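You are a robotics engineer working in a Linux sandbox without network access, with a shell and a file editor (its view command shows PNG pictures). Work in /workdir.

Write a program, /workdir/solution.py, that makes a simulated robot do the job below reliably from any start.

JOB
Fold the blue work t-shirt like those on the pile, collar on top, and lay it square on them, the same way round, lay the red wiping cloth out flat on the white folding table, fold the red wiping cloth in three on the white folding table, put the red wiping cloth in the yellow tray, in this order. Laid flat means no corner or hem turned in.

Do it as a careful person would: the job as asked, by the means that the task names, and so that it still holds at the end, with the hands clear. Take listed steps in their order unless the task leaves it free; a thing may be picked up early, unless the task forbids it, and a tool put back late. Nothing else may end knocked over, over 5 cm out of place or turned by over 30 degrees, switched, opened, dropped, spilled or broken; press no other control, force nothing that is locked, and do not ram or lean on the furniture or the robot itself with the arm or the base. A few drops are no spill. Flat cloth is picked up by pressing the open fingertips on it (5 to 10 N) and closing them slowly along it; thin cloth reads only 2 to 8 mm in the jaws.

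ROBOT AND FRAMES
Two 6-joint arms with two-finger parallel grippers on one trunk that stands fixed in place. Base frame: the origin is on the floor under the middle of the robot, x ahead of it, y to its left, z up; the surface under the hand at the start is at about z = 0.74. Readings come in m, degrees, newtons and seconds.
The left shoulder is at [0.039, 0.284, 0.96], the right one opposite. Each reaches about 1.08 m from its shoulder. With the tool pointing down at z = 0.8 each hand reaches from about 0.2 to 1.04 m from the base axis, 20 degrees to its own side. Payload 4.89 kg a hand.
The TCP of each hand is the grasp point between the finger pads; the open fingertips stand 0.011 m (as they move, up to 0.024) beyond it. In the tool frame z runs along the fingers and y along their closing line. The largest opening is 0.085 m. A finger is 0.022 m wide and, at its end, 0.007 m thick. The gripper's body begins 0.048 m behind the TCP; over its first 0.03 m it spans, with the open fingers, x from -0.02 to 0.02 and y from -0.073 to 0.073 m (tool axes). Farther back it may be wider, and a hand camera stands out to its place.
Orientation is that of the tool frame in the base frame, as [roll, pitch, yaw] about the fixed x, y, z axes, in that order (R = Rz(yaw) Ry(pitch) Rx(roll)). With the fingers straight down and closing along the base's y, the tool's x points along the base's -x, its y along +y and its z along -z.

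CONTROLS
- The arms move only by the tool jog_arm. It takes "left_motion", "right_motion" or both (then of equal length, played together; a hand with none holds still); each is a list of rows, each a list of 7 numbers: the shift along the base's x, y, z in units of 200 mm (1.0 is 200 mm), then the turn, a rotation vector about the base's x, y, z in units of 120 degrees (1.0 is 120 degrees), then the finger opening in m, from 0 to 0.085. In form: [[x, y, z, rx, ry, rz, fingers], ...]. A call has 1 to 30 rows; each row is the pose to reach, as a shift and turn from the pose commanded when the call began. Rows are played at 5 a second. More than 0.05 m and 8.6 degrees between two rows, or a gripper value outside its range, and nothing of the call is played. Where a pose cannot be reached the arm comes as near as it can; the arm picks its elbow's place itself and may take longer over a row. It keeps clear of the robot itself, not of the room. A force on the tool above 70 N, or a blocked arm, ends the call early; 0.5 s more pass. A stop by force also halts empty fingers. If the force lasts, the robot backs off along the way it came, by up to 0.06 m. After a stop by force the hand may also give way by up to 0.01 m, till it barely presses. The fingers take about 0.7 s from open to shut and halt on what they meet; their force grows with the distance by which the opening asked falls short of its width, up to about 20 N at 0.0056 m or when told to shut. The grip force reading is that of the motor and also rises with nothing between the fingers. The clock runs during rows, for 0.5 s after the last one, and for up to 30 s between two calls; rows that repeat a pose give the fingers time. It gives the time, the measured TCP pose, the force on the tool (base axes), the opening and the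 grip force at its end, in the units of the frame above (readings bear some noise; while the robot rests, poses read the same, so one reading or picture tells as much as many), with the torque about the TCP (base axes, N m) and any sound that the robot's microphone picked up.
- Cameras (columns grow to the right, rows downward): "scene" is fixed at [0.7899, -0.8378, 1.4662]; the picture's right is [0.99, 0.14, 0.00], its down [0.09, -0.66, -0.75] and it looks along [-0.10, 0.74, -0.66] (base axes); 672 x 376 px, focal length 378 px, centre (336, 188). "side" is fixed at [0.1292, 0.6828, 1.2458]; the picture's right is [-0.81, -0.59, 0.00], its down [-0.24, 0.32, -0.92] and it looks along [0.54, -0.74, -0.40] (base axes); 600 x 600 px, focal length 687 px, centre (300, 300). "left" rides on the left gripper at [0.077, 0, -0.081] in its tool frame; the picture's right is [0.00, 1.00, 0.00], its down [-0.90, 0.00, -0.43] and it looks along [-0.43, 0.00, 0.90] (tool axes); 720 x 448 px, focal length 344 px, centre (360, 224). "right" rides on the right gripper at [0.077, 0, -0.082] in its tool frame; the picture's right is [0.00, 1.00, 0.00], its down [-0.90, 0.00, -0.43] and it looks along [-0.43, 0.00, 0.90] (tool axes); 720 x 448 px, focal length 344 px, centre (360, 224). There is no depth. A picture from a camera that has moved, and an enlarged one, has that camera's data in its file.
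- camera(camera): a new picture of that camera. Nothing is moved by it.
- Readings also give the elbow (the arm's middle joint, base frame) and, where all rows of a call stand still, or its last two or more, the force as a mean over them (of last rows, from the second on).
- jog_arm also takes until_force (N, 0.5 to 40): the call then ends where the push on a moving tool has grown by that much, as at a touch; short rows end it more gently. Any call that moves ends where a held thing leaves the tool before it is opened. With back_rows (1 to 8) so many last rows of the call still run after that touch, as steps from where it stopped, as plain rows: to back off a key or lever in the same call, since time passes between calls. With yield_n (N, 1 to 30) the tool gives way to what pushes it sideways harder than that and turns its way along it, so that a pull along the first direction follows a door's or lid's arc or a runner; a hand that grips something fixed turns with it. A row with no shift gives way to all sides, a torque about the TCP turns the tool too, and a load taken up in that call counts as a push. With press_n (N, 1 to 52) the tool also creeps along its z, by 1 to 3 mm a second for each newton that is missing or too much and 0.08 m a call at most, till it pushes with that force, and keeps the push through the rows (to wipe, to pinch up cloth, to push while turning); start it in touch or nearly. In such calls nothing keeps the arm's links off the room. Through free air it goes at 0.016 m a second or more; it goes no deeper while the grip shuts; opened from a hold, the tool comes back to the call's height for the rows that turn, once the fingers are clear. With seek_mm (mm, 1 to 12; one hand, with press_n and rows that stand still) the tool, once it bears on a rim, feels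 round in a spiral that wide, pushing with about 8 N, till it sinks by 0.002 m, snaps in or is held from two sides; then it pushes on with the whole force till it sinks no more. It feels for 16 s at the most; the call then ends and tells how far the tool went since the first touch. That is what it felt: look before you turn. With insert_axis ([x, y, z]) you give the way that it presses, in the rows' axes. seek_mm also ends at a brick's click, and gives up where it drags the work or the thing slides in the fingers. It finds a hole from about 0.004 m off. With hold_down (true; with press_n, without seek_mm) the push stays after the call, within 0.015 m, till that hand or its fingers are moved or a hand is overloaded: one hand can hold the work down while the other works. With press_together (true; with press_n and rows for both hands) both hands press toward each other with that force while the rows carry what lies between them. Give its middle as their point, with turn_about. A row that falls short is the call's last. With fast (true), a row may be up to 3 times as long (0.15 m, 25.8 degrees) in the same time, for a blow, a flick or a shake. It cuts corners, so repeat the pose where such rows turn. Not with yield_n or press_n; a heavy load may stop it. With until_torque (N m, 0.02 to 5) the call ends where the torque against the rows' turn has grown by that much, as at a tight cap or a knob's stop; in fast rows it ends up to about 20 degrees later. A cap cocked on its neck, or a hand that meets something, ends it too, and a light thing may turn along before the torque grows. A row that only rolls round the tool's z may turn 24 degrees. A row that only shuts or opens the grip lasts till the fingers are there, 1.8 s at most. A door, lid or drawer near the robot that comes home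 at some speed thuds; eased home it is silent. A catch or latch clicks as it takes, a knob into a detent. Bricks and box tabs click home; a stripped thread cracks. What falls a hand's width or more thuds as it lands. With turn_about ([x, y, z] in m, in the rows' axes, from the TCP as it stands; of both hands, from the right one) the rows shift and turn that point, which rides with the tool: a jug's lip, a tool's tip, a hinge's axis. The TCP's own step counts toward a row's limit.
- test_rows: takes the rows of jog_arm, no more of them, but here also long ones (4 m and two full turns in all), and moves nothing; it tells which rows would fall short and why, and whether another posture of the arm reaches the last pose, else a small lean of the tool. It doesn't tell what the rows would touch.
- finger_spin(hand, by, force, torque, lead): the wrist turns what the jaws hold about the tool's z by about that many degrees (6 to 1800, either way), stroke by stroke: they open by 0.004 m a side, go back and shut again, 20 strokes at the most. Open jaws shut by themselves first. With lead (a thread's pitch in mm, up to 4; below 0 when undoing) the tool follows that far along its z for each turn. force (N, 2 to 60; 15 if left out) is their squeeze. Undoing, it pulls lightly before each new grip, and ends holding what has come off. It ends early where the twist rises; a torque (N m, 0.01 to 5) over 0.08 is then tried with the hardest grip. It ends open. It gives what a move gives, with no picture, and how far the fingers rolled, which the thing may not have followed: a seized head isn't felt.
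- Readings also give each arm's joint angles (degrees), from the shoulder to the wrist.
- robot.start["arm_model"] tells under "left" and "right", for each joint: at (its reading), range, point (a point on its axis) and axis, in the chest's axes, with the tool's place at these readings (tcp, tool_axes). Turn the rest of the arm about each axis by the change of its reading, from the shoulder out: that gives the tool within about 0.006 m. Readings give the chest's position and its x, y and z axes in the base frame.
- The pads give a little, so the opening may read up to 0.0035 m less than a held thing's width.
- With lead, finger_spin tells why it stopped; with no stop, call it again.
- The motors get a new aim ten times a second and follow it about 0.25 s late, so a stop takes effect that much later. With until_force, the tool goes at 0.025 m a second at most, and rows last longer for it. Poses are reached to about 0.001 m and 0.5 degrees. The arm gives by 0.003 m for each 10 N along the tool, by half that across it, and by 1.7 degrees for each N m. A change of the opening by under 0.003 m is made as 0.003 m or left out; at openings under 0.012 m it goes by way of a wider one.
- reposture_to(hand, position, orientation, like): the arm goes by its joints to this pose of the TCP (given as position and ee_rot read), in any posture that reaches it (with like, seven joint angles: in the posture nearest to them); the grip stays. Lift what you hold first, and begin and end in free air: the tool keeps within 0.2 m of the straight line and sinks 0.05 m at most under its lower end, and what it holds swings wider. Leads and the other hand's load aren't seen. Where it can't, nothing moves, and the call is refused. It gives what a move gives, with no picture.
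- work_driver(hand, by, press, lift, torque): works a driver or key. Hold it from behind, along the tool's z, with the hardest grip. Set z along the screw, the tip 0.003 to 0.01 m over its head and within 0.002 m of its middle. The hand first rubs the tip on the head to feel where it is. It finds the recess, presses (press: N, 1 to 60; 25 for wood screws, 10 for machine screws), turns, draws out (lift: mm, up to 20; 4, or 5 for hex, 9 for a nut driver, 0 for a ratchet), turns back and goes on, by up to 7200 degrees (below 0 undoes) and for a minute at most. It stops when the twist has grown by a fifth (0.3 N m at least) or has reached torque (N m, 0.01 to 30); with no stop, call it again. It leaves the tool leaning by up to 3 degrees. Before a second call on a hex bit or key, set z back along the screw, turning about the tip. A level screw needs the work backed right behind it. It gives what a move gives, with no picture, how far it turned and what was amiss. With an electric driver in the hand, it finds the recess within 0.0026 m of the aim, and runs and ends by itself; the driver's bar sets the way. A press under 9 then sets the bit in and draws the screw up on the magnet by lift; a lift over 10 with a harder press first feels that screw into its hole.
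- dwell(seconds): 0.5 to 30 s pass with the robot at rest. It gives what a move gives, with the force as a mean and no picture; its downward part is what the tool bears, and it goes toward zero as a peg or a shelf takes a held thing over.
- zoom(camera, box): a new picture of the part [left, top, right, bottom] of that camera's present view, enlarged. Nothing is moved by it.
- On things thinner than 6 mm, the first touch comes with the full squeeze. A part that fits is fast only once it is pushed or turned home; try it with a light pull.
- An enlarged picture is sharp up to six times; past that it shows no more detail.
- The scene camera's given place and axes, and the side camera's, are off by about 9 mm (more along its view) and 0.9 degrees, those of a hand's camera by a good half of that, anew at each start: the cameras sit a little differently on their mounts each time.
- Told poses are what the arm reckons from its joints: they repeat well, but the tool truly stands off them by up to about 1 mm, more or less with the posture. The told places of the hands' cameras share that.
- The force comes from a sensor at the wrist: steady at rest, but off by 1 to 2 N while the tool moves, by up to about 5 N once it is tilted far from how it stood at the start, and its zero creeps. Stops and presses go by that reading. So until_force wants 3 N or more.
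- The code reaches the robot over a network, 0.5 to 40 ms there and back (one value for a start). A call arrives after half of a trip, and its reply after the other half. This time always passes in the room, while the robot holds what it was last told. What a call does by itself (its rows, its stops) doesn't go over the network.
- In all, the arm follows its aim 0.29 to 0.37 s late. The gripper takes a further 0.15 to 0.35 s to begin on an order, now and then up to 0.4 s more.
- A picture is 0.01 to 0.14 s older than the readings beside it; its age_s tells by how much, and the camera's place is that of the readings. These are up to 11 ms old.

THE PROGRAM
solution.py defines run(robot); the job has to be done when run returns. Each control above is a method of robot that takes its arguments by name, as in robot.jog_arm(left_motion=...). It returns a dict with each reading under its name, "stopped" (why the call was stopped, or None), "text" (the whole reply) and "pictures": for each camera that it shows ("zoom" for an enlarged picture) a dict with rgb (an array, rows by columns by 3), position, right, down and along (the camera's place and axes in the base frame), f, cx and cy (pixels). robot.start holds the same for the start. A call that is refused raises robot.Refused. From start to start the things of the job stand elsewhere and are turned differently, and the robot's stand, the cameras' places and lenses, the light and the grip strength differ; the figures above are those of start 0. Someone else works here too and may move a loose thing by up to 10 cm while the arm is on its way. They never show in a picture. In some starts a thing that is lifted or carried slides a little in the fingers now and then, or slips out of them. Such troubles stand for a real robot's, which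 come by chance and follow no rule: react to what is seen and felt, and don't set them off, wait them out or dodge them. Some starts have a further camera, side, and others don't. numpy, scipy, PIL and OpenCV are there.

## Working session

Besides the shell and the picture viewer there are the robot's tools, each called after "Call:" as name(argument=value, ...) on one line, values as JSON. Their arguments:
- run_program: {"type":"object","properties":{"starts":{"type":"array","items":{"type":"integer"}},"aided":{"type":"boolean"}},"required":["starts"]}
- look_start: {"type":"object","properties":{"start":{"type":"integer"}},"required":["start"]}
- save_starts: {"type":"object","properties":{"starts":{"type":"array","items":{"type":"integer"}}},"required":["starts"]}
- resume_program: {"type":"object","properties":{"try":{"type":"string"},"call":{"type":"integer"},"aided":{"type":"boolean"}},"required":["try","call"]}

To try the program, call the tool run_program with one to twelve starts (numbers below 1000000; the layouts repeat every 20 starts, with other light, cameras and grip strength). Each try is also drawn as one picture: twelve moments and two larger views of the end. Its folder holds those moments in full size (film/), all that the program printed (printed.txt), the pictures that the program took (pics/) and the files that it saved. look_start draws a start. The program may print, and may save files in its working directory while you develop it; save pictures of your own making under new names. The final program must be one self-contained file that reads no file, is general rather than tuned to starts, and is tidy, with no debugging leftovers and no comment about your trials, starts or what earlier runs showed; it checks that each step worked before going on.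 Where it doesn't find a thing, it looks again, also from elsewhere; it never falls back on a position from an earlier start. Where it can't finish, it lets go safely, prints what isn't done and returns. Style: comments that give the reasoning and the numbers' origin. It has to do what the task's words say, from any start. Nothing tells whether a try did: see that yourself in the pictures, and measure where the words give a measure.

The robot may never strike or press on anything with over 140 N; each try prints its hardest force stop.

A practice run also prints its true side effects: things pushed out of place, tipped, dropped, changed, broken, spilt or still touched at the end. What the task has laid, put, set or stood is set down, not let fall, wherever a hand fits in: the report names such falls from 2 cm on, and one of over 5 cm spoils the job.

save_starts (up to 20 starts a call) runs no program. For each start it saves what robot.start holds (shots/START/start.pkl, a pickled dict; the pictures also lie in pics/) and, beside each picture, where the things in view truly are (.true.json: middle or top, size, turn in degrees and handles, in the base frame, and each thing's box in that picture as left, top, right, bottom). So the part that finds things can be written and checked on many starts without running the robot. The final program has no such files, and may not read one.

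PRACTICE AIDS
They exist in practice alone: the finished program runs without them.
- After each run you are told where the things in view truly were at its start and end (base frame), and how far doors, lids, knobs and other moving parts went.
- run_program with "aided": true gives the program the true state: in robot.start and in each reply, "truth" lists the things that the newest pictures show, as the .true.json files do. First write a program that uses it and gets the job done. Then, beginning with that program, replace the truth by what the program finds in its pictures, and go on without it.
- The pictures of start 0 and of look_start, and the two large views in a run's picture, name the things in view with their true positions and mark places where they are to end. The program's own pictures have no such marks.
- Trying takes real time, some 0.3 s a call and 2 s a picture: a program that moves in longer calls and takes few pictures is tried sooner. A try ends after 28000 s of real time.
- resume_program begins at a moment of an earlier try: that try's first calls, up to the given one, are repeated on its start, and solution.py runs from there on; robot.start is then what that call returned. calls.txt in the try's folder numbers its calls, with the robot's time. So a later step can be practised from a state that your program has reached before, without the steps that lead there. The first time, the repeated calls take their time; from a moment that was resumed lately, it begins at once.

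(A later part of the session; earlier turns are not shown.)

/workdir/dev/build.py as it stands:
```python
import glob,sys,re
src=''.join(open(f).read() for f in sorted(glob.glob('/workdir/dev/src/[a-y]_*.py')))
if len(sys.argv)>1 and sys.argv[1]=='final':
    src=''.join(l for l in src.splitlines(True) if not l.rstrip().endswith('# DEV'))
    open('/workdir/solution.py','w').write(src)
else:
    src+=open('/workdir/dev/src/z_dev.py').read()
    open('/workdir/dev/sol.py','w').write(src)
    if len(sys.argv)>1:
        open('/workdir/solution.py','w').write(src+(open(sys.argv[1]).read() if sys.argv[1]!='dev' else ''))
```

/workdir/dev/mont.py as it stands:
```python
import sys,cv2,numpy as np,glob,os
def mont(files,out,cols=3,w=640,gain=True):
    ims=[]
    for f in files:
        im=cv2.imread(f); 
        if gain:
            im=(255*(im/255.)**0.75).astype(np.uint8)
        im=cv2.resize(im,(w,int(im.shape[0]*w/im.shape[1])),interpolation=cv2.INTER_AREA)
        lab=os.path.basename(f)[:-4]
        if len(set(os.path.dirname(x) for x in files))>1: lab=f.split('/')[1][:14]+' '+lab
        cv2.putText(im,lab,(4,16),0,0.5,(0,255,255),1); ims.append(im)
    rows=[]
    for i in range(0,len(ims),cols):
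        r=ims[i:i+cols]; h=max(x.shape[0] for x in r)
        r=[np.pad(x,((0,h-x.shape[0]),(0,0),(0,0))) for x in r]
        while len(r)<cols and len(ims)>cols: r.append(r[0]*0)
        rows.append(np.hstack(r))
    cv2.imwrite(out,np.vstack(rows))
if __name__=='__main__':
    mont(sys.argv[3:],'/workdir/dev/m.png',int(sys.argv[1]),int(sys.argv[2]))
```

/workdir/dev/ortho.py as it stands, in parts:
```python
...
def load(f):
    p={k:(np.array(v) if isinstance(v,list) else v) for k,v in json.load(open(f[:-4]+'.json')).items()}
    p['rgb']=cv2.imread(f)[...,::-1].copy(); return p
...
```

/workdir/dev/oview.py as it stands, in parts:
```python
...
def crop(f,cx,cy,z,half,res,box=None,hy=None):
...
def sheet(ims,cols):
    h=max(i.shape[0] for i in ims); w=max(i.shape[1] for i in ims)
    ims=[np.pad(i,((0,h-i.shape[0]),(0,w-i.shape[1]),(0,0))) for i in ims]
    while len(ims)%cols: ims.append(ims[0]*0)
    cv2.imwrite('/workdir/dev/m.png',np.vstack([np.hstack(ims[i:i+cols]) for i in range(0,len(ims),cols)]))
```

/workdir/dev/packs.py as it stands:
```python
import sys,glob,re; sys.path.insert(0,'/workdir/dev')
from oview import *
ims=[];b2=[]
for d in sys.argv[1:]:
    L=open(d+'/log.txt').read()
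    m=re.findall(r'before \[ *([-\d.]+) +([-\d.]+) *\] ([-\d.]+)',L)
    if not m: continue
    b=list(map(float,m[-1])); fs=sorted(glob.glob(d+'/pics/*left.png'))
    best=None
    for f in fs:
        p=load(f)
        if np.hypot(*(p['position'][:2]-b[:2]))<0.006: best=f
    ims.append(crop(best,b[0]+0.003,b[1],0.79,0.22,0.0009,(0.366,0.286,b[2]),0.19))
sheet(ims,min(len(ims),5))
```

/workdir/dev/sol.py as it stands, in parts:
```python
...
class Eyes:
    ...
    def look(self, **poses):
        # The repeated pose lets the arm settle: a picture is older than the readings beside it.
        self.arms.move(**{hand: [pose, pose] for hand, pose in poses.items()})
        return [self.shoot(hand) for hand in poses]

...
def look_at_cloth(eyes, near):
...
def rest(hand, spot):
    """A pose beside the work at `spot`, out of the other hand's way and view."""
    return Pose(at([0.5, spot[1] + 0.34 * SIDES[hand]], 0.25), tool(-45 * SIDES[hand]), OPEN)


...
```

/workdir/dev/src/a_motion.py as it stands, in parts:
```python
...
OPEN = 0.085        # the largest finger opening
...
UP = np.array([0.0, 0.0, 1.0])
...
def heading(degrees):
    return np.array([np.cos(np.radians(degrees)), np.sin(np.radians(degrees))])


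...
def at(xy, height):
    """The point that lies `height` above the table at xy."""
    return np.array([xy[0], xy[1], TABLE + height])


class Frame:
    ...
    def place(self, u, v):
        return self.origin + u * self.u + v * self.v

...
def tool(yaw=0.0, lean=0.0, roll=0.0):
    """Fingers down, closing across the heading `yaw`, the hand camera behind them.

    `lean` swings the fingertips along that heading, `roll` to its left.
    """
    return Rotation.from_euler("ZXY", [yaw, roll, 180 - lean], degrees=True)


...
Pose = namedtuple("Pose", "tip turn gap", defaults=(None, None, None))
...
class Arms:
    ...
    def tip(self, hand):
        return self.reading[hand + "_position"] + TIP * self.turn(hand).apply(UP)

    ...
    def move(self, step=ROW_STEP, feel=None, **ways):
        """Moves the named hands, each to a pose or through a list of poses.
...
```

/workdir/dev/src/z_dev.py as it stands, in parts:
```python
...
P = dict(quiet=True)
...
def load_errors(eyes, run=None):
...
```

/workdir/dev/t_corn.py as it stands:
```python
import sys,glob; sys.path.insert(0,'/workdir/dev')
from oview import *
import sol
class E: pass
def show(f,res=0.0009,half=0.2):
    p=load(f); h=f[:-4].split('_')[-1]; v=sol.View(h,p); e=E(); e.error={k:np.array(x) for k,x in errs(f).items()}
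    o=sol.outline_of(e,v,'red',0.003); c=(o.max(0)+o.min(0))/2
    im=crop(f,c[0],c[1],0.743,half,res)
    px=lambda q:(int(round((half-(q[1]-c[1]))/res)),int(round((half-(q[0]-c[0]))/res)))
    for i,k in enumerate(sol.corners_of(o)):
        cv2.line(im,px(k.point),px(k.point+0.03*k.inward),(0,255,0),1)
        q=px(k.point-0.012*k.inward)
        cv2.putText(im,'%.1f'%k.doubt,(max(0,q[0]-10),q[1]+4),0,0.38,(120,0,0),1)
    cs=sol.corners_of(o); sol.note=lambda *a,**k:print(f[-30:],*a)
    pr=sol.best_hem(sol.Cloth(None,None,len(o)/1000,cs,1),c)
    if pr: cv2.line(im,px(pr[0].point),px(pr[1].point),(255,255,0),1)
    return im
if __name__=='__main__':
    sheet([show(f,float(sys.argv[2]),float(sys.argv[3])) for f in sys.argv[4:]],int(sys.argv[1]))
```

Call:
run_program(starts=[114,106,107,110,112,113])

```text
start 114: the program ran to its end; ended at 274 s after 117 calls; force stops 0; side effects: none; picture: runs/057_start114/film.png
truly, at the start (base frame, m): blue work t-shirt middle [0.718, 0.16, 0.742], its own corners (two of the hem, then the upper outer ends) [[0.351, 0.409, 0.742], [0.351, -0.089, 0.742], [0.901, -0.202, 0.741], [0.9, 0.522, 0.741]], the middle of its top edge [1.031, 0.16, 0.742], 100% lying open; red wiping cloth middle [0.583, -0.209, 0.756], its own corners [[0.522, -0.156, 0.741], [0.476, -0.246, 0.741], [0.714, -0.249, 0.741], [0.579, -0.102, 0.741]], 34% lying open; white folding table top [0.705, 0.163, 0.74], turned 90.0 degrees; wiper tray top [0.883, -0.418, 0.744], turned 87.0 degrees; yellow tray middle [0.883, -0.418, 0.755], turned 87.0 degrees; green lead middle [0.571, -0.61, 0.743]; green plug middle [0.461, -0.578, 0.747], turned 90.0 degrees; green plug middle [0.461, -0.642, 0.747], turned 90.0 degrees
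truly, at the end (base frame, m): blue work t-shirt middle [0.534, 0.611, 0.793], its own corners (two of the hem, then the upper outer ends) [[0.666, 0.678, 0.787], [0.67, 0.588, 0.791], [0.608, 0.628, 0.784], [0.615, 0.571, 0.806]], the middle of its top edge [0.711, 0.606, 0.781], 28% lying open; red wiping cloth middle [0.883, -0.42, 0.747], its own corners [[0.748, -0.47, 0.745], [1.011, -0.487, 0.747], [1.013, -0.384, 0.748], [0.754, -0.365, 0.752]], 38% lying open; white folding table top [0.705, 0.163, 0.74], turned 90.0 degrees; wiper tray top [0.882, -0.421, 0.744], turned 87.0 degrees; folded blue t-shirt middle [0.555, 0.606, 0.769], turned -90.0 degrees; folded blue t-shirt middle [0.561, 0.611, 0.75], turned -93.0 degrees

start 106: the program ran to its end; ended at 378 s after 159 calls; force stops 0; side effects: none; picture: runs/057_start106/film.png
truly, at the start (base frame, m): blue work t-shirt middle [0.618, 0.16, 0.742], its own corners (two of the hem, then the upper outer ends) [[0.251, 0.409, 0.742], [0.251, -0.089, 0.742], [0.8, -0.202, 0.741], [0.8, 0.522, 0.741]], the middle of its top edge [0.932, 0.16, 0.742], 100% lying open; red wiping cloth middle [0.481, -0.21, 0.757], its own corners [[0.422, -0.155, 0.741], [0.376, -0.246, 0.741], [0.612, -0.251, 0.773], [0.479, -0.102, 0.741]], 33% lying open; white folding table top [0.605, 0.162, 0.74], turned 90.0 degrees; wiper tray top [0.776, -0.336, 0.744], turned -89.0 degrees; yellow tray middle [0.776, -0.336, 0.755], turned -89.0 degrees
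truly, at the end (base frame, m): blue work t-shirt middle [0.418, 0.616, 0.792], its own corners (two of the hem, then the upper outer ends) [[0.564, 0.732, 0.786], [0.568, 0.584, 0.788], [0.499, 0.623, 0.784], [0.496, 0.591, 0.8]], the middle of its top edge [0.596, 0.625, 0.781], 28% lying open; red wiping cloth middle [0.782, -0.329, 0.752], its own corners [[0.93, -0.368, 0.745], [0.921, -0.3, 0.745], [0.635, -0.289, 0.747], [0.641, -0.374, 0.745]], 32% lying open; white folding table top [0.605, 0.162, 0.74], turned 90.0 degrees; wiper tray top [0.775, -0.337, 0.744], turned -89.0 degrees; folded blue t-shirt middle [0.438, 0.604, 0.769], turned -88.0 degrees; folded blue t-shirt middle [0.444, 0.608, 0.75], turned -91.0 degrees

start 107: the program ran to its end; ended at 516 s after 217 calls; force stops 0; side effects: none; picture: runs/057_start107/film.png
truly, at the start (base frame, m): blue work t-shirt middle [0.618, 0.21, 0.742], its own corners (two of the hem, then the upper outer ends) [[0.251, 0.459, 0.742], [0.251, -0.039, 0.742], [0.8, -0.152, 0.741], [0.8, 0.572, 0.741]], the middle of its top edge [0.932, 0.21, 0.742], 100% lying open; red wiping cloth middle [0.482, -0.16, 0.757], its own corners [[0.422, -0.105, 0.741], [0.376, -0.196, 0.741], [0.614, -0.207, 0.773], [0.478, -0.05, 0.741]], 33% lying open; white folding table top [0.605, 0.212, 0.74], turned 90.0 degrees; wiper tray top [0.755, -0.295, 0.744], turned -90.0 degrees; yellow tray middle [0.755, -0.295, 0.755], turned -90.0 degrees
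truly, at the end (base frame, m): blue work t-shirt middle [0.41, 0.642, 0.792], its own corners (two of the hem, then the upper outer ends) [[0.548, 0.712, 0.787], [0.558, 0.646, 0.792], [0.48, 0.693, 0.797], [0.485, 0.61, 0.803]], the middle of its top edge [0.576, 0.659, 0.781], 27% lying open; red wiping cloth middle [0.612, 0.057, 0.744], its own corners [[0.734, -0.07, 0.741], [0.715, 0.166, 0.741], [0.505, 0.188, 0.741], [0.52, -0.039, 0.741]], 79% lying open; white folding table top [0.605, 0.212, 0.74], turned 90.0 degrees; wiper tray top [0.755, -0.295, 0.744], turned -90.0 degrees; folded blue t-shirt middle [0.427, 0.642, 0.769], turned -84.0 degrees; folded blue t-shirt middle [0.432, 0.646, 0.75], turned -86.0 degrees
Stopped: the wiping cloth doesn't lie flat
tidy_cloth:1111 | flatten_cloth:977
Not done: lay the wiping cloth out flat
Not done: fold the wiping cloth in three
Not done: put the wiping cloth in the tray

start 110: the program ran to its end; ended at 313 s after 135 calls; force stops 0; side effects: none; picture: runs/057_start110/film.png
truly, at the start (base frame, m): blue work t-shirt middle [0.668, 0.16, 0.742], its own corners (two of the hem, then the upper outer ends) [[0.301, 0.409, 0.742], [0.301, -0.089, 0.742], [0.851, -0.202, 0.741], [0.85, 0.522, 0.741]], the middle of its top edge [0.981, 0.16, 0.742], 100% lying open; red wiping cloth middle [0.532, -0.21, 0.757], its own corners [[0.472, -0.155, 0.741], [0.426, -0.246, 0.741], [0.664, -0.257, 0.773], [0.528, -0.1, 0.741]], 33% lying open; white folding table top [0.655, 0.163, 0.74], turned 90.0 degrees; wiper tray top [0.805, -0.345, 0.744], turned -90.0 degrees; yellow tray middle [0.805, -0.345, 0.755], turned -90.0 degrees; green lead middle [0.521, -0.61, 0.743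]; green plug middle [0.411, -0.578, 0.747], turned 90.0 degrees
truly, at the end (base frame, m): blue work t-shirt middle [0.455, 0.574, 0.792], its own corners (two of the hem, then the upper outer ends) [[0.589, 0.65, 0.787], [0.602, 0.542, 0.787], [0.542, 0.606, 0.786], [0.537, 0.589, 0.803]], the middle of its top edge [0.625, 0.603, 0.781], 28% lying open; red wiping cloth middle [0.814, -0.337, 0.752], its own corners [[0.677, -0.362, 0.745], [0.936, -0.39, 0.747], [0.94, -0.283, 0.75], [0.684, -0.305, 0.77]], 33% lying open; white folding table top [0.655, 0.163, 0.74], turned 90.0 degrees; wiper tray top [0.806, -0.345, 0.744], turned -89.0 degrees; folded blue t-shirt middle [0.473, 0.57, 0.769], turned -84.0 degrees; folded blue t-shirt middle [0.478, 0.574, 0.75], turned -87.0 degrees

start 112: the program ran to its end; ended at 324 s after 141 calls; force stops 0; side effects: none; picture: runs/057_start112/film.png
truly, at the start (base frame, m): blue work t-shirt middle [0.718, 0.21, 0.742], its own corners (two of the hem, then the upper outer ends) [[0.351, 0.459, 0.742], [0.351, -0.039, 0.742], [0.9, -0.152, 0.741], [0.9, 0.572, 0.741]], the middle of its top edge [1.032, 0.21, 0.742], 100% lying open; red wiping cloth middle [0.582, -0.16, 0.757], its own corners [[0.522, -0.105, 0.741], [0.476, -0.196, 0.741], [0.714, -0.207, 0.773], [0.578, -0.05, 0.741]], 33% lying open; white folding table top [0.705, 0.212, 0.74], turned 90.0 degrees; wiper tray top [0.855, -0.295, 0.744], turned -90.0 degrees; folded blue t-shirt middle [0.539, 0.655, 0.769], turned -90.0 degrees
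truly, at the end (base frame, m): blue work t-shirt middle [0.526, 0.661, 0.791], its own corners (two of the hem, then the upper outer ends) [[0.667, 0.719, 0.788], [0.67, 0.628, 0.795], [0.607, 0.657, 0.784], [0.62, 0.636, 0.798]], the middle of its top edge [0.703, 0.658, 0.781], 28% lying open; red wiping cloth middle [0.855, -0.292, 0.751], its own corners [[0.998, -0.325, 0.745], [0.995, -0.257, 0.747], [0.709, -0.254, 0.749], [0.717, -0.342, 0.745]], 33% lying open; white folding table top [0.705, 0.212, 0.74], turned 90.0 degrees; wiper tray top [0.853, -0.298, 0.744], turned -90.0 degrees; folded blue t-shirt middle [0.543, 0.646, 0.769], turned -90.0 degrees; folded blue t-shirt middle [0.549, 0.652, 0.75], turned -93.0 degrees

start 113: the program ran to its end; ended at 355 s after 151 calls; force stops 0; side effects: none; picture: runs/057_start113/film.png
truly, at the start (base frame, m): blue work t-shirt middle [0.568, 0.11, 0.742], its own corners (two of the hem, then the upper outer ends) [[0.201, 0.359, 0.742], [0.201, -0.139, 0.742], [0.751, -0.252, 0.741], [0.75, 0.472, 0.741]], the middle of its top edge [0.881, 0.11, 0.742], 100% lying open; red wiping cloth middle [0.433, -0.259, 0.756], its own corners [[0.372, -0.206, 0.741], [0.326, -0.296, 0.741], [0.564, -0.299, 0.741], [0.429, -0.152, 0.741]], 34% lying open; white folding table top [0.555, 0.113, 0.74], turned 90.0 degrees; wiper tray top [0.774, -0.465, 0.744], turned -177.0 degrees; yellow tray middle [0.774, -0.465, 0.755], turned -177.0 degrees; green lead middle [0.421, -0.66, 0.743]; green plug middle [0.311, -0.628, 0.747], turned 90.0 degrees
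truly, at the end (base frame, m): blue work t-shirt middle [0.354, 0.544, 0.792], its own corners (two of the hem, then the upper outer ends) [[0.486, 0.613, 0.796], [0.515, 0.484, 0.784], [0.436, 0.55, 0.784], [0.443, 0.506, 0.806]], the middle of its top edge [0.531, 0.534, 0.781], 29% lying open; red wiping cloth middle [0.786, -0.468, 0.752], its own corners [[0.724, -0.339, 0.745], [0.731, -0.6, 0.745], [0.836, -0.591, 0.757], [0.811, -0.339, 0.748]], 38% lying open; white folding table top [0.555, 0.113, 0.74], turned 90.0 degrees; wiper tray top [0.777, -0.466, 0.744], turned -177.0 degrees; folded blue t-shirt middle [0.371, 0.537, 0.769], turned -89.0 degrees; folded blue t-shirt middle [0.376, 0.543, 0.75], turned -92.0 degrees
```

```bash
cd /workdir; python3 dev/packs.py runs/057_start*; for d in runs/057_start*; do echo $d $(grep -h "^before\|^after" $d/log.txt | tr '\n' ' '); done; python3 - <<'E'
import sys,glob,re,cv2,numpy as np; sys.path.insert(0,'/workdir/dev')
from oview import *
top=cv2.imread('/workdir/dev/m.png'); 
ims=[]
for d in sorted(glob.glob('/workdir/runs/057_start*')):
    for f in sorted(glob.glob(d+'/pics/*right.png')):
        p=load(f)
        if p['position'][2]<0.98 and p['position'][1]>0: ims.append(cv2.resize(cv2.imread(f)[0:300,100:620],(422,244))); break
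t=[top[:489,i*423:(i+1)*423] for i in range(5)]
print(top.shape)
E
sed -i 's/sheet(ims,min(len(ims),5))/sheet(ims,3 if len(ims)==6 else min(len(ims),4))/' dev/packs.py; python3 dev/packs.py runs/057_start*
```

```text
runs/057_start106 before [0.511 0.388] 2. 0.359 0.286 after [0.503 0.39 ] 2.5 0.373 0.315
runs/057_start107 before [0.51 0.413] 6.5 0.357 0.284 after [0.504 0.406] 6.25 0.369 0.306
runs/057_start110 before [0.514 0.381] 4.5 0.358 0.287 after [0.506 0.375] 4.5 0.374 0.301
runs/057_start112 before [0.536 0.435] 1.25 0.36 0.288 after [0.53 0.44] 2.5 0.374 0.318
runs/057_start113 before [0.514 0.366] 3. 0.357 0.285 after [0.506 0.369] 2.5 0.377 0.316
runs/057_start114 before [0.548 0.441] 1. 0.358 0.286 after [0.539 0.435] 0. 0.378 0.298
(978, 2115, 3)
```

View /workdir/dev/m.png

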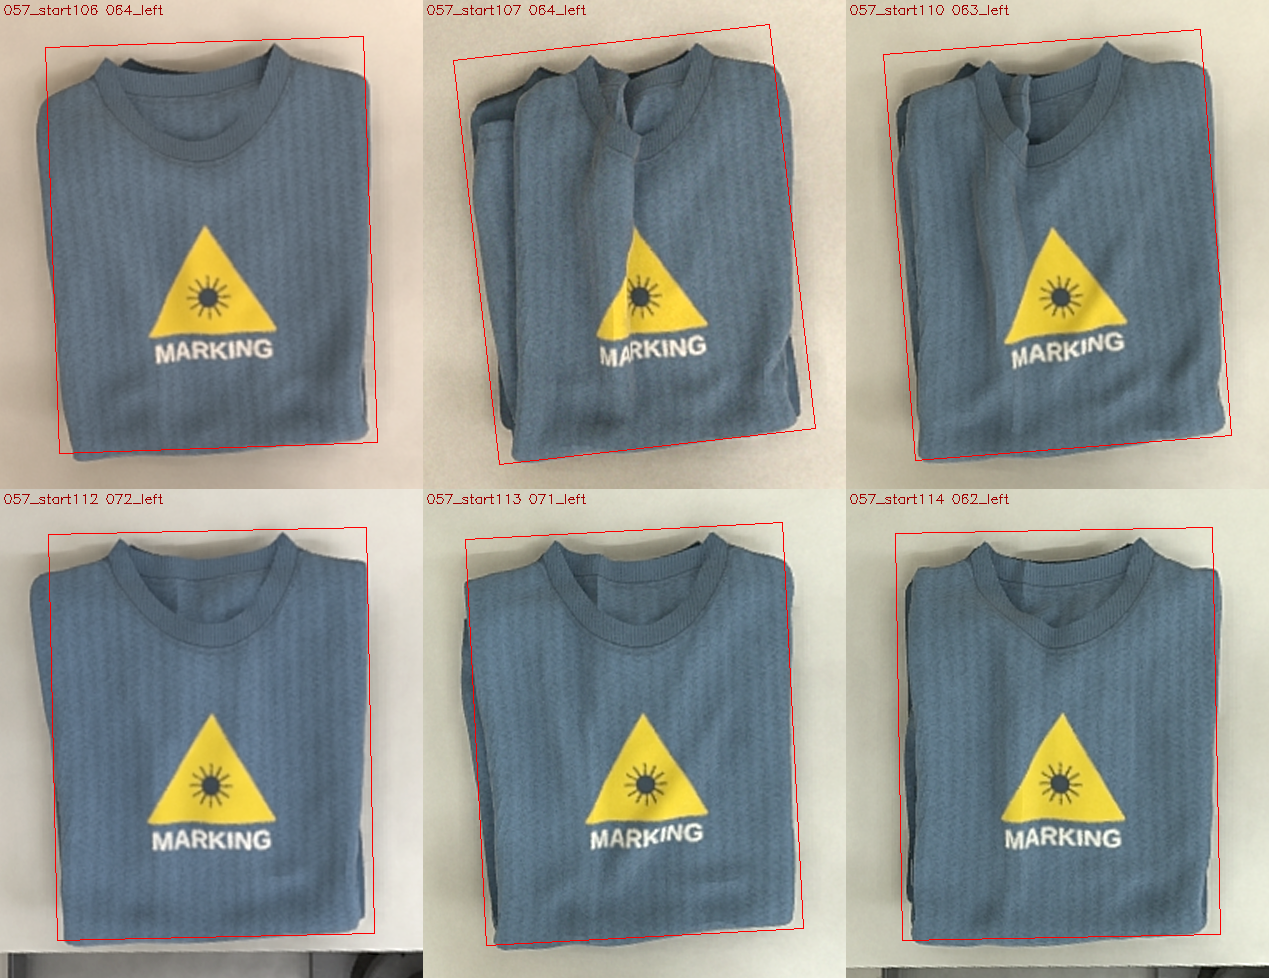

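```bash
cd /workdir; ls runs/057_start110 runs/057_start110/pics | tr '\n' ' '; echo; for d in runs/00[5-9]* runs/01[0-5]*; do echo $d $(grep -h "^before\|^after" $d/log.txt 2>/dev/null| cut -c1-50| tr '\n' ' ') $(grep -B14 "^before" $d/log.txt 2>/dev/null | grep press_n.:.7 | cut -c22-170 | sed 's/err[^g]*//g'); done; cat dev/e1.py dev/e2.py | head -40
```

```text
runs/057_start110: calls.txt film film.png log.txt pics printed.txt solution.py  runs/057_start110/pics: 000_left.json 000_left.png 000_right.json 000_right.png 000_scene.json 000_scene.png 000_side.json 000_side.png 002_left.json 002_left.png 003_right.json 003_right.png 005_left.json 005_left.png 006_right.json 006_right.png 009_left.json 009_left.png 010_right.json 010_right.png 014_left.json 014_left.png 025_left.json 025_left.png 026_right.json 026_right.png 037_left.json 037_left.png 038_right.json 038_right.png 040_left.json 040_left.png 049_left.json 049_left.png 057_side.json 057_side.png 063_left.json 063_left.png 066_right.json 066_right.png 077_left.json 077_left.png 080_right.json 080_right.png 082_right.json 082_right.png 091_right.json 091_right.png 098_right.json 098_right.png 110_right.json 110_right.png 119_right.json 119_right.png 129_right.json 129_right.png 131_right.json 131_right.png 139_right.json 139_right.png 141_right.json 141_right.png 158_right.json 158_right.png 165_right.json 165_right.png 168_right.json 168_right.png 
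runs/005_start0
runs/005_start11
runs/005_start14
runs/005_start19
runs/005_start3
runs/005_start8
runs/006_start8
runs/007_start8
runs/008_start8
runs/009_start8
runs/010_start0
runs/010_start1
runs/010_start12
runs/010_start13
runs/010_start15
runs/010_start19
runs/010_start2
runs/010_start3
runs/010_start4
runs/010_start5
runs/010_start8
runs/010_start9
runs/011_start12 before [0.546 0.453] 0. 0.356 0.286 after [0.54 0.44] 0. 0.384 0.324 6 l [0.676 0.24 0.744] gap 0.0081 r [0.676 0.034 0.749] gap 0.0081 {'press_n': 7, 'insert_
runs/011_start19 before [0.541 0.433] 1.75 0.355 0.278 after [0.534 0.425] 0. 0.388 0.302 6 l [0.528 0.192 0.744] gap 0.0072 r [ 0.528 -0.006 0.749] gap 0.0081 {'press_n': 7, 'ins
runs/011_start3 before [0.545 0.483] 0. 0.358 0.274 after [0.541 0.469] -1. 0.39 0.315 6 l [0.63 0.262 0.744] gap 0.0068 r [0.63 0.067 0.749] gap 0.0077 {'press_n': 7, 'insert
runs/012_start20 before [0.543 0.449] 4.75 0.358 0.286 after [0.533 0.449] 5.5 0.378 0.33 3 l [0.635 0.226 0.744] gap 0.0077 r [0.634 0.059 0.749] gap 0.0065 {'press_n': 7, 'insert_
runs/012_start40 before [0.546 0.431] 3.75 0.36 0.287 after [0.537 0.424] 4.75 0.373 0.312 3 l [0.635 0.205 0.745] gap 0.0092 r [0.637 0.073 0.748] gap 0.0080 {'press_n': 7, 'insert_a
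runs/012_start60 before [0.546 0.436] 2.75 0.359 0.287 after [0.54 0.435] 4.25 0.377 0.34 3 l [0.631 0.244 0.744] gap 0.0068 r [0.632 0.037 0.749] gap 0.0060 {'press_n': 7, 'insert_a
runs/013_start14
runs/013_start2 before [0.551 0.446] 3.75 0.357 0.286 after [0.553 0.442] 3.25 0.376 0.311 3 l [0.578 0.209 0.744] gap 0.0073 r [0.579 0.096 0.749] gap 0.0073 {'press_n': 7, 'insert_ax
runs/013_start9 before [0.524 0.439] 3. 0.36 0.288 after [0.518 0.437] 3.5 0.378 0.294 3 l [0.529 0.156 0.746] gap 0.0072 r [0.529 0.057 0.749] gap 0.0072 {'press_n': 7, 'insert_
runs/014_start14
runs/014_start3
runs/014_start8
runs/015_start14
runs/015_start3 before [0.514 0.48 ] 2.5 0.359 0.286 after [0.507 0.479] 0. 0.378 0.298 3 l [0.636 0.218 0.746] gap 0.0068 r [0.635 0.111 0.748] gap 0.0065 {'press_n': 7, 'insert
runs/015_start8 before [0.506 0.367] 4. 0.36 0.287 after [0.498 0.362] 2.5 0.376 0.306 3 l [0.581 0.114 0.746] gap 0.0076 r [ 0.582 -0.001 0.749] gap 0.0072 {'press_n': 7, 'inse
def run(robot):
    P.update([dict(spread=0.06,ll=15),dict(spread=0.06,ll=30),dict(spread=0.068,ll=15)][variant()%3]); print(P)
    arms = Arms(robot); eyes = Eyes(arms)
    try:
        fold_shirt(arms, eyes)
    except Exception:
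        import traceback; print(traceback.format_exc()[-900:])
    note('errors', repr({h: list(map(float, e.round(5))) for h, e in eyes.error.items()}))
def cloth_trial(arms, eyes, spot, near):
    P['stretch']=4
    arms.move(left=[Pose(arms.tip('left')+0.02*UP),LEFT_REST])
    c = look_at_cloth(eyes, near)
    good=[k for k in c.corners if k.doubt<2.2]
    if len(good)<2:
        k=c.corners[0]; d=k.point-c.middle
        pull_cloth(arms,k,k.point+0.15*np.array([0,1.]))
        c = look_at_cloth(eyes, c.middle+[0,0.1])
    for _ in range(2):
        pairs=[(a.doubt+b.doubt,i,j) for i,a in enumerate(c.corners) for j,b in enumerate(c.corners) if i<j and 0.12<np.linalg.norm(a.point-b.point)<0.34]
        _,i,j=min(pairs)
        spread_cloth(arms,(c.corners[i],c.corners[j]),spot)
        c = look_at_cloth(eyes, spot)
def run(robot):
    P.update([dict(spread=0.06,ll=15),dict(spread=0.056,ll=15),dict(spread=0.06,ll=25)][variant()%3]); print(P)
    arms = Arms(robot); eyes = Eyes(arms)
    try:
        fold_shirt(arms, eyes)
        note('SHIRT DONE')
        f=eyes.spot.frame
        cloth_trial(arms, eyes, f.place(-0.2,-0.06), f.place(-0.24,-0.36))
    except Exception:
        import traceback; print(traceback.format_exc()[-900:])
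    note('errors', repr({h: list(map(float, e.round(5))) for h, e in eyes.error.items()}))
```

```bash
cd /workdir; python3 - <<'E'
import sys,glob,re,cv2,numpy as np; sys.path.insert(0,'/workdir/dev')
from oview import *
ims=[];S=[]
for d in sorted(glob.glob('/workdir/runs/057_start*')):
    L=open(d+'/log.txt').read()
    m=re.findall(r'shirt \[ *([-\d.]+) +([-\d.]+) *\] hem ([-\d.]+) top ([-\d.]+) edges (\[\[.*?\]\])',L,re.S)[-1]
    print(d[-3:],m[2:4],re.sub(r'\s+',' ',m[4]))
    fs=sorted(glob.glob(d+'/pics/*left.png'))
    f=[f for f in fs if 30<int(f.split('/')[-1][:3])<40][0]
    ims.append(crop(f,float(m[0])-0.13,float(m[1]),0.745,0.39,0.0017,hy=0.2))
    s=glob.glob(d+'/pics/0[4-9]*side.png')
    if s: S.append(cv2.resize(cv2.imread(s[0]),(353,353))); cv2.putText(S[-1],d[-3:],(5,20),0,0.6,(0,0,255),2)
sheet(ims,6); a=cv2.imread('/workdir/dev/m.png'); b=np.hstack(S[:4]); w=max(a.shape[1],b.shape[1])
cv2.imwrite('/workdir/dev/m.png',np.vstack([np.pad(x,((0,0),(0,w-x.shape[1]),(0,0))) for x in (a,b)]))
E
```

```text
106 ('-0.469', '0.22') [[-0.148 -0.144 -0.142 -0.142 -0.144 -0.144] [ 0.15 0.142 0.138 0.136 0.144 0.146]]
107 ('-0.464', '0.219') [[-0.128 -0.128 -0.132 -0.134 -0.14 -0.142] [ 0.146 0.138 0.136 0.132 0.138 0.14 ]]
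110 ('-0.468', '0.219') [[-0.146 -0.142 -0.141 -0.144 -0.144 -0.144] [ 0.144 0.14 0.137 0.134 0.142 0.146]]
112 ('-0.467', '0.22') [[-0.126 -0.132 -0.139 -0.142 -0.148 -0.148] [ 0.136 0.138 0.139 0.136 0.142 0.146]]
113 ('-0.465', '0.218') [[-0.129 -0.133 -0.135 -0.133 -0.137 -0.137] [ 0.147 0.143 0.139 0.137 0.137 0.141]]
114 ('-0.47', '0.217') [[-0.129 -0.132 -0.137 -0.135 -0.144 -0.144] [ 0.145 0.144 0.14 0.137 0.14 0.144]]
```

View /workdir/dev/m.png

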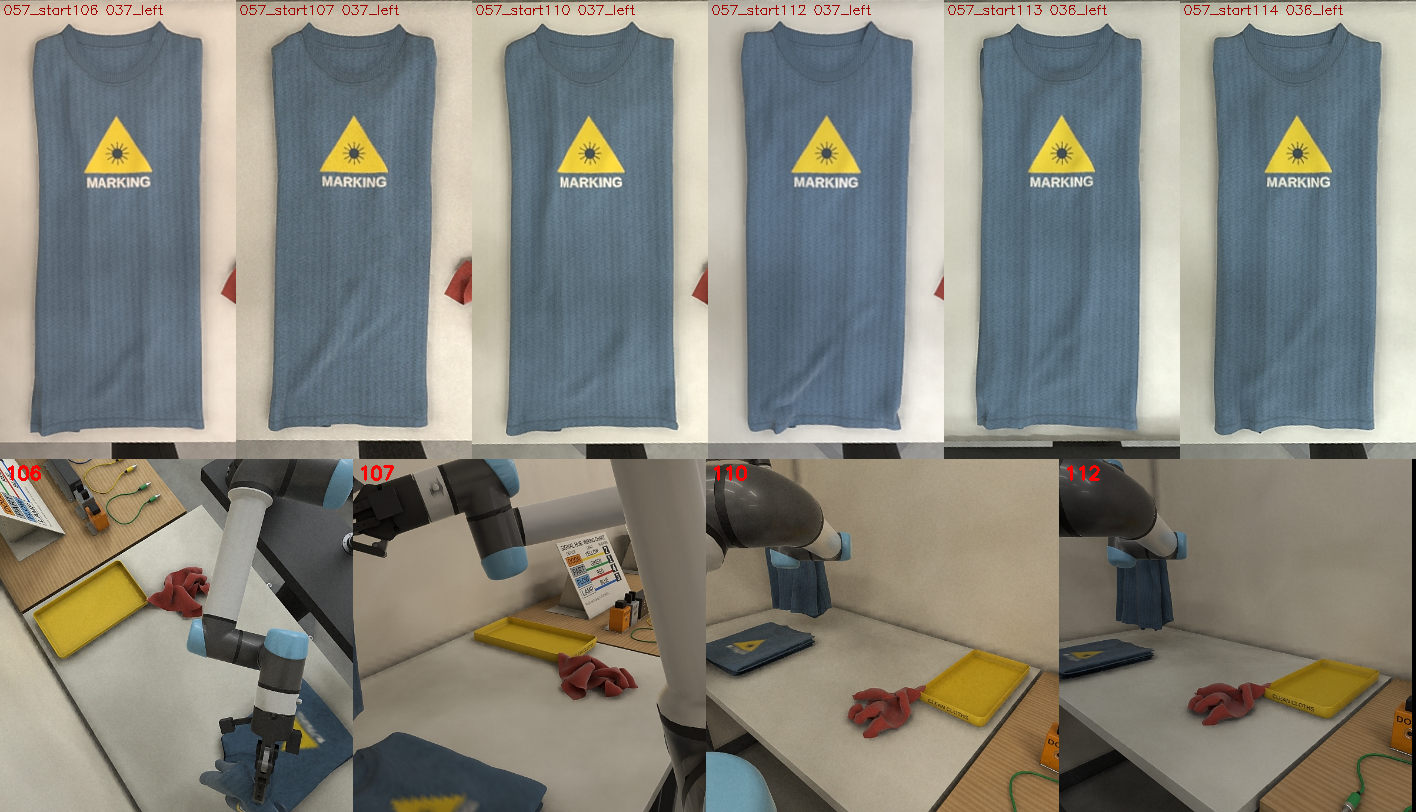

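```bash
cd /workdir; python3 dev/packs.py runs/012_start40 runs/012_start20 runs/012_start60 runs/011_start12; grep -n "" runs/057_start110/calls.txt | sed -n 33,52p | cut -d: -f2 | tr '\n' ';'; grep -n "before" -B14 runs/057_start110/log.txt | cut -c1-175
```

```text
33 75.4 s jog_arm;34 78.4 s jog_arm;35 79.3 s jog_arm;36 82.2 s jog_arm;37 82.2 s camera;38 87.2 s jog_arm;39 88.2 s jog_arm;40 95.6 s jog_arm;41 101.2 s jog_arm;42 101.3 s camera;43 104.9 s jog_arm;44 108.9 s jog_arm;45 112.3 s jog_arm;46 114.5 s jog_arm;47 114.5 s camera;48 118.0 s jog_arm;49 118.0 s camera;50 121.1 s jog_arm;51 124.7 s jog_arm;52 125.9 s jog_arm;27- 74.2 real   4 rows  2 l [0.485 0.554 0.758] err 0.020 F [-0.3, -0.3, 6.4] gap 0.0857 {'until_force': 5} stopped in row 2 (left hand): the force on the tool changed by as m
28- 75.4 real   2 rows  3 l [0.486 0.554 0.758] err 0.001 F [-0.2, -0.3, 9.5] gap 0.0859 {'press_n': 12}  
29-height 0.033
30- 78.4 real   6 rows 12 l [0.519 0.355 0.757] err 0.002 F [-0.4, 6.2, 12.2] gap 0.0864 {'press_n': 12}  
31- 79.3 real   2 rows  1 l [0.518 0.353 0.793] err 0.004 F [0.5, 0.3, -0.1] gap 0.0852   
32- 82.2 real   3 rows 11 l [0.515 0.323 1.22 ] err 0.000 F [0.0, 0.1, 0.8] gap 0.0852   
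33-pile [0.514 0.381] 4.5 0.358 0.287
34- 87.2 real   6 rows 14 l [0.627 0.125 0.776] err 0.001 F [0.6, 0.6, -0.3] gap 0.0593 r [0.627 0.018 0.779] err 0.000 F [0.0, 0.1, 0.0] gap 0.0593   
35- 88.2 real   4 rows  2 l [0.627 0.125 0.746] err 0.001 F [0.5, 0.3, 0.5] gap 0.0593 r [0.628 0.018 0.749] err 0.000 F [0.1, 0.5, -0.2] gap 0.0593   
36- 95.6 real 118 rows  3 l [0.627 0.126 0.745] err 0.001 F [-0.5, 0.9, 8.6] gap 0.0067 r [0.628 0.019 0.749] err 0.001 F [-1.6, -0.2, 7.1] gap 0.0072 {'press_n': 7, 'insert_a
37-101.2 real  65 rows 21 l [0.699 0.451 1.149] err 0.003 F [1.0, -0.3, -1.2] gap 0.0067 r [0.709 0.34  1.149] err 0.003 F [-0.7, 2.5, 0.0] gap 0.0065   
38-104.9 real  46 rows 15 l [0.352 0.425 0.796] err 0.001 F [1.9, 0.4, 0.9] gap 0.0067 r [0.361 0.315 0.797] err 0.002 F [1.9, 0.5, 5.4] gap 0.0048   
39-108.9 real  33 rows  5 l [0.338 0.425 0.874] err 0.002 F [0.7, 0.4, -0.4] gap 0.0348 r [0.346 0.315 0.874] err 0.003 F [-0.5, -0.3, 0.0] gap 0.0348   
40-112.3 real   3 rows 14 r [ 0.379 -0.28   0.99 ] err 0.001 F [0.3, -0.3, -0.4] gap 0.0852 l [0.438 0.425 0.974] err 0.000 F [0.3, 0.9, -0.6] gap 0.0348   
41:before [0.514 0.381] 4.5 0.358 0.287
```

View /workdir/dev/m.png

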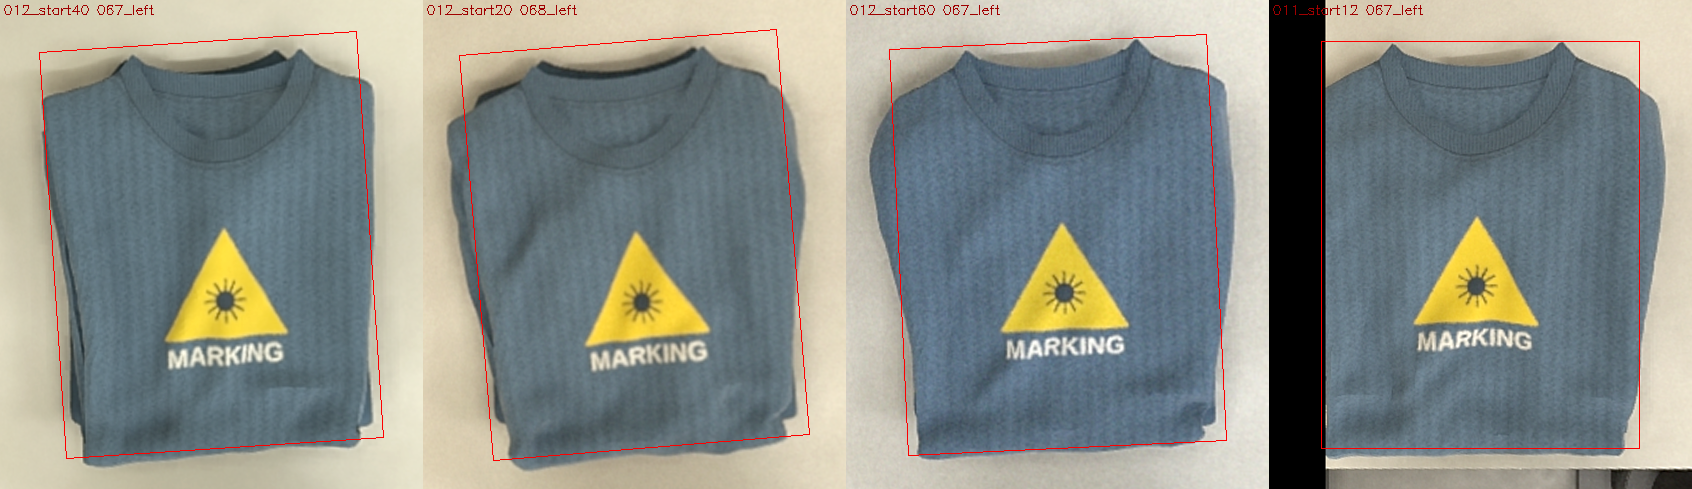

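```bash
cd /workdir; cat > dev/cl.sh <<'E'
for d in "$@"; do echo "$d: $(grep -h '^cloth\|^apart\|^smooth\|^trouble\|^gaps' $d/log.txt | sed -E 's/^cloth .*area 0\.0([0-9]+) box [-0-9.]+ 0(\.[0-9]+) 0(\.[0-9]+) fill 0(\.[0-9]+) shade 0?([0-9.]+).*/[\1 \2x\3 f\4 s\5]/; s/^apart 0(\.[0-9]+) body (-?)1./L\2\1/; s/^smooth/S/; s/^(trouble.{40}).*/\1/' | tr '\n' ' ')"; done
E
bash dev/cl.sh runs/057_start*; python3 dev/build.py; python3 dev/t_corn.py 7 0.0017 0.19 $(ls $PWD/runs/057_start107/pics/*right.png | tail -16 | head -14) > /dev/null
```

```text
runs/057_start106: [238 .191x.19 f.656 s.72] [346 .167x.254 f.815 s.72] [349 .253x.166 f.83 s.71] trouble no second corner could be taken [360 .263x.178 f.766 s.76] L.175 [413 .168x.286 f.859 s.89] L-.25 [687 .256x.291 f.922 s.82] S [752 .264x.292 f.975 s.92] [286 .1x.298 f.958 s.79] [286 .1x.297 f.964 s.79] gaps 0.002 0.013 gaps 0.007 0.005 gaps 0.015 0.014 [219 .3x.087 f.839 s.77] 
runs/057_start107: [241 .19x.2 f.634 s.72] [342 .246x.156 f.889 s.80] [342 .246x.156 f.892 s.81] trouble no second corner could be taken [353 .254x.183 f.761 s.79] trouble a pinch stayed empty [362 .265x.17 f.804 s.76] [285 .14x.323 f.631 s.76] L-.25 [342 .161x.361 f.59 s.75] L.197 [639 .267x.263 f.912 s.80] S [751 .295x.263 f.967 s.93] L-.22 [669 .268x.264 f.944 s.85] S [698 .277x.264 f.954 s.90] L.219 [644 .255x.265 f.953 s.81] S [698 .276x.265 f.955 s.88] L-.219 [603 .244x.266 f.929 s.71] S [698 .274x.266 f.958 s.87] L.227 [639 .257x.266 f.935 s.79] S [698 .274x.265 f.962 s.89] L-.22 [607 .242x.266 f.942 s.76] 
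runs/057_start110: [244 .189x.201 f.641 s.69] [346 .164x.25 f.845 s.77] [349 .165x.255 f.833 s.77] L-.2 [723 .29x.263 f.949 s.93] S [756 .297x.263 f.97 s.95] [250 .097x.268 f.962 s.69] [250 .097x.27 f.957 s.69] gaps 0.01 0.006 gaps 0.011 0.008 [232 .266x.099 f.876 s.72] 
runs/057_start112: [244 .19x.2 f.64 s.68] [351 .162x.252 f.86 s.76] [354 .162x.255 f.857 s.77] L.243 [453 .197x.29 f.791 s.78] L-.25 [725 .259x.29 f.965 s.88] [279 .099x.297 f.95 s.83] [279 .099x.297 f.949 s.83] gaps 0.007 0.009 gaps 0.009 0.009 [226 .3x.088 f.859 s.73] 
runs/057_start113: [246 .193x.19 f.669 s.70] L-.185 [665 .293x.248 f.917 s.82] S [682 .295x.248 f.931 s.83] L.199 [681 .279x.264 f.924 s.86] S [754 .293x.264 f.973 s.92] [281 .111x.265 f.955 s.78] [281 .111x.265 f.955 s.79] gaps 0.007 0.004 gaps 0.005 0.004 gaps 0.007 0.013 [262 .11x.262 f.911 s.73] 
runs/057_start114: [247 .198x.185 f.673 s.73] L-.188 [587 .261x.263 f.856 s.91] L.217 [732 .288x.264 f.961 s.88] [282 .11x.268 f.958 s.82] [283 .11x.268 f.957 s.82] gaps 0.008 0.008 [266 .263x.105 f.962 s.82] 
```

View /workdir/dev/m.png

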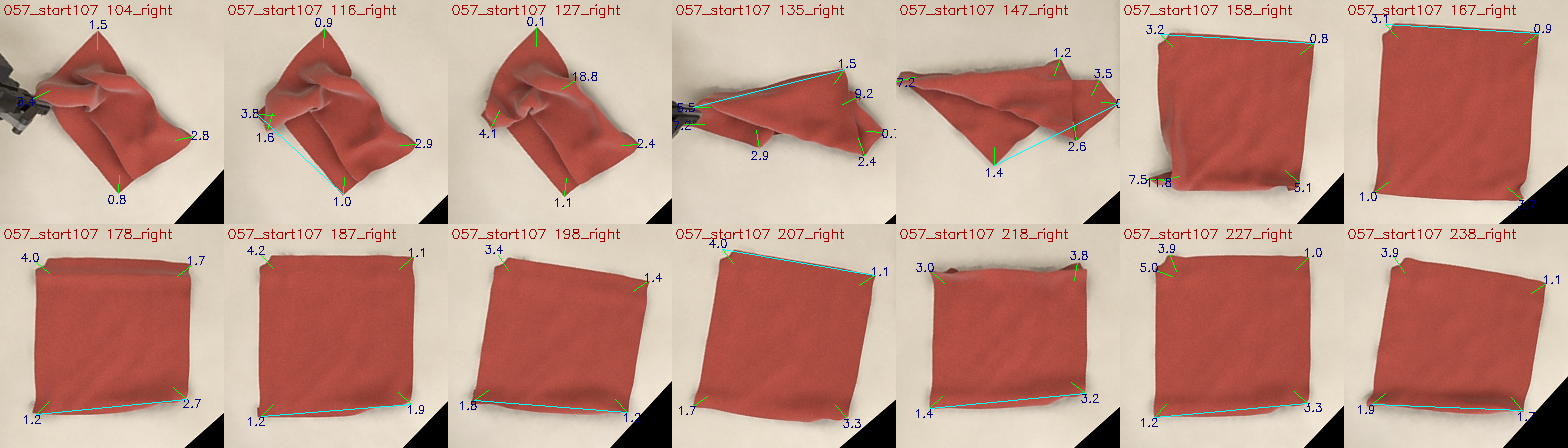

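```bash
cd /workdir; rm -rf dev/var/*; grep camera runs/057_start107/calls.txt | tail -9 | head -4; grep "^cloth" runs/057_start107/log.txt | tail -8 | head -2; sed -i 's/sorted(glob.glob(.\/workdir\/runs\/\*_%s. % start), reverse=True)/sorted(glob.glob("\/workdir\/runs\/*_%s" % start), reverse=True)/' dev/src/z_dev.py; cat > dev/e9.py <<'E'
def close(eyes, hand, point, yaw):
    eyes.look(**{hand: Pose(at(point - 0.04 * heading(yaw), 0.03), tool(yaw, 50), OPEN)})
    eyes.arms.robot.zoom(camera=hand, box=[200, 60, 520, 260])
    eyes.arms.move(**{hand: Pose(eyes.arms.tip(hand) + 0.1 * UP)})
@guarded
def run(arms, eyes):
    load_errors(eyes); P['quiet'] = False
    spot = np.array([0.55, 0.06])
    box = look_at_cloth(eyes, np.array([0.52, 0.05])).box
    arms.robot.zoom(camera='right', box=[220, 20, 560, 260])
    close(eyes, 'right', box.frame.place(-box.length / 2 + 0.02, -box.width / 2), 80)
    arms.move(right=rest('right', spot))
    close(eyes, 'left', box.frame.place(box.length / 2 - 0.01, box.width / 2), -80)
    close(eyes, 'left', box.frame.place(-box.length / 2 + 0.02, box.width / 2), -80)
E
python3 dev/build.py dev/e9.py
```

```text
143 344.0 s camera
151 356.7 s camera
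161 383.1 s camera
169 397.2 s camera
cloth [0.526 0.052] area 0.0698 box -0.5 0.277 0.264 fill 0.954 shade 0.90 corners 1.1 1.2 1.9 4.2
cloth [0.48  0.041] area 0.0644 box -9.25 0.255 0.265 fill 0.953 shade 0.81 corners 1.2 1.4 1.8 3.4
```

Call:
resume_program(try="057_start107", call=169, aided=true)

```text
start 107: the program ran to its end; ended at 413 s after 16 calls; force stops 0; side effects: none; picture: runs/058_start107/film.png
truly, at the start (base frame, m): blue work t-shirt middle [0.618, 0.21, 0.742], its own corners (two of the hem, then the upper outer ends) [[0.251, 0.459, 0.742], [0.251, -0.039, 0.742], [0.8, -0.152, 0.741], [0.8, 0.572, 0.741]], the middle of its top edge [0.932, 0.21, 0.742], 100% lying open; red wiping cloth middle [0.482, -0.16, 0.757], its own corners [[0.422, -0.105, 0.741], [0.376, -0.196, 0.741], [0.614, -0.207, 0.773], [0.478, -0.05, 0.741]], 33% lying open; white folding table top [0.605, 0.212, 0.74], turned 90.0 degrees; wiper tray top [0.755, -0.295, 0.744], turned -90.0 degrees; yellow tray middle [0.755, -0.295, 0.755], turned -90.0 degrees
truly, at the end (base frame, m): blue work t-shirt middle [0.41, 0.642, 0.792], its own corners (two of the hem, then the upper outer ends) [[0.548, 0.712, 0.787], [0.558, 0.646, 0.792], [0.48, 0.693, 0.797], [0.485, 0.61, 0.803]], the middle of its top edge [0.576, 0.659, 0.781], 27% lying open; red wiping cloth middle [0.56, 0.029, 0.742], its own corners [[0.679, -0.128, 0.741], [0.705, 0.12, 0.741], [0.468, 0.18, 0.741], [0.454, -0.061, 0.741]], 93% lying open; white folding table top [0.605, 0.212, 0.74], turned 90.0 degrees; wiper tray top [0.755, -0.295, 0.744], turned -90.0 degrees; yellow tray middle [0.755, -0.295, 0.755], turned -90.0 degrees; green plug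 middle [0.361, -0.528, 0.747], turned 90.0 degrees; green lead middle [0.471, -0.56, 0.743]; folded blue t-shirt middle [0.427, 0.642, 0.769], turned -84.0 degrees; folded blue t-shirt middle [0.432, 0.646, 0.75], turned -86.0 degrees; green plug middle [0.361, -0.592, 0.747], turned 90.0 degrees
cloth [0.565 0.028] area 0.0699 box -10. 0.276 0.265 fill 0.957 shade 0.87 corners 1.0 1.5 3.4 4.2
```

```bash
cd /workdir; python3 dev/mont.py 2 700 runs/058_start107/pics/*zoom.png
```

```text
(no output)
```

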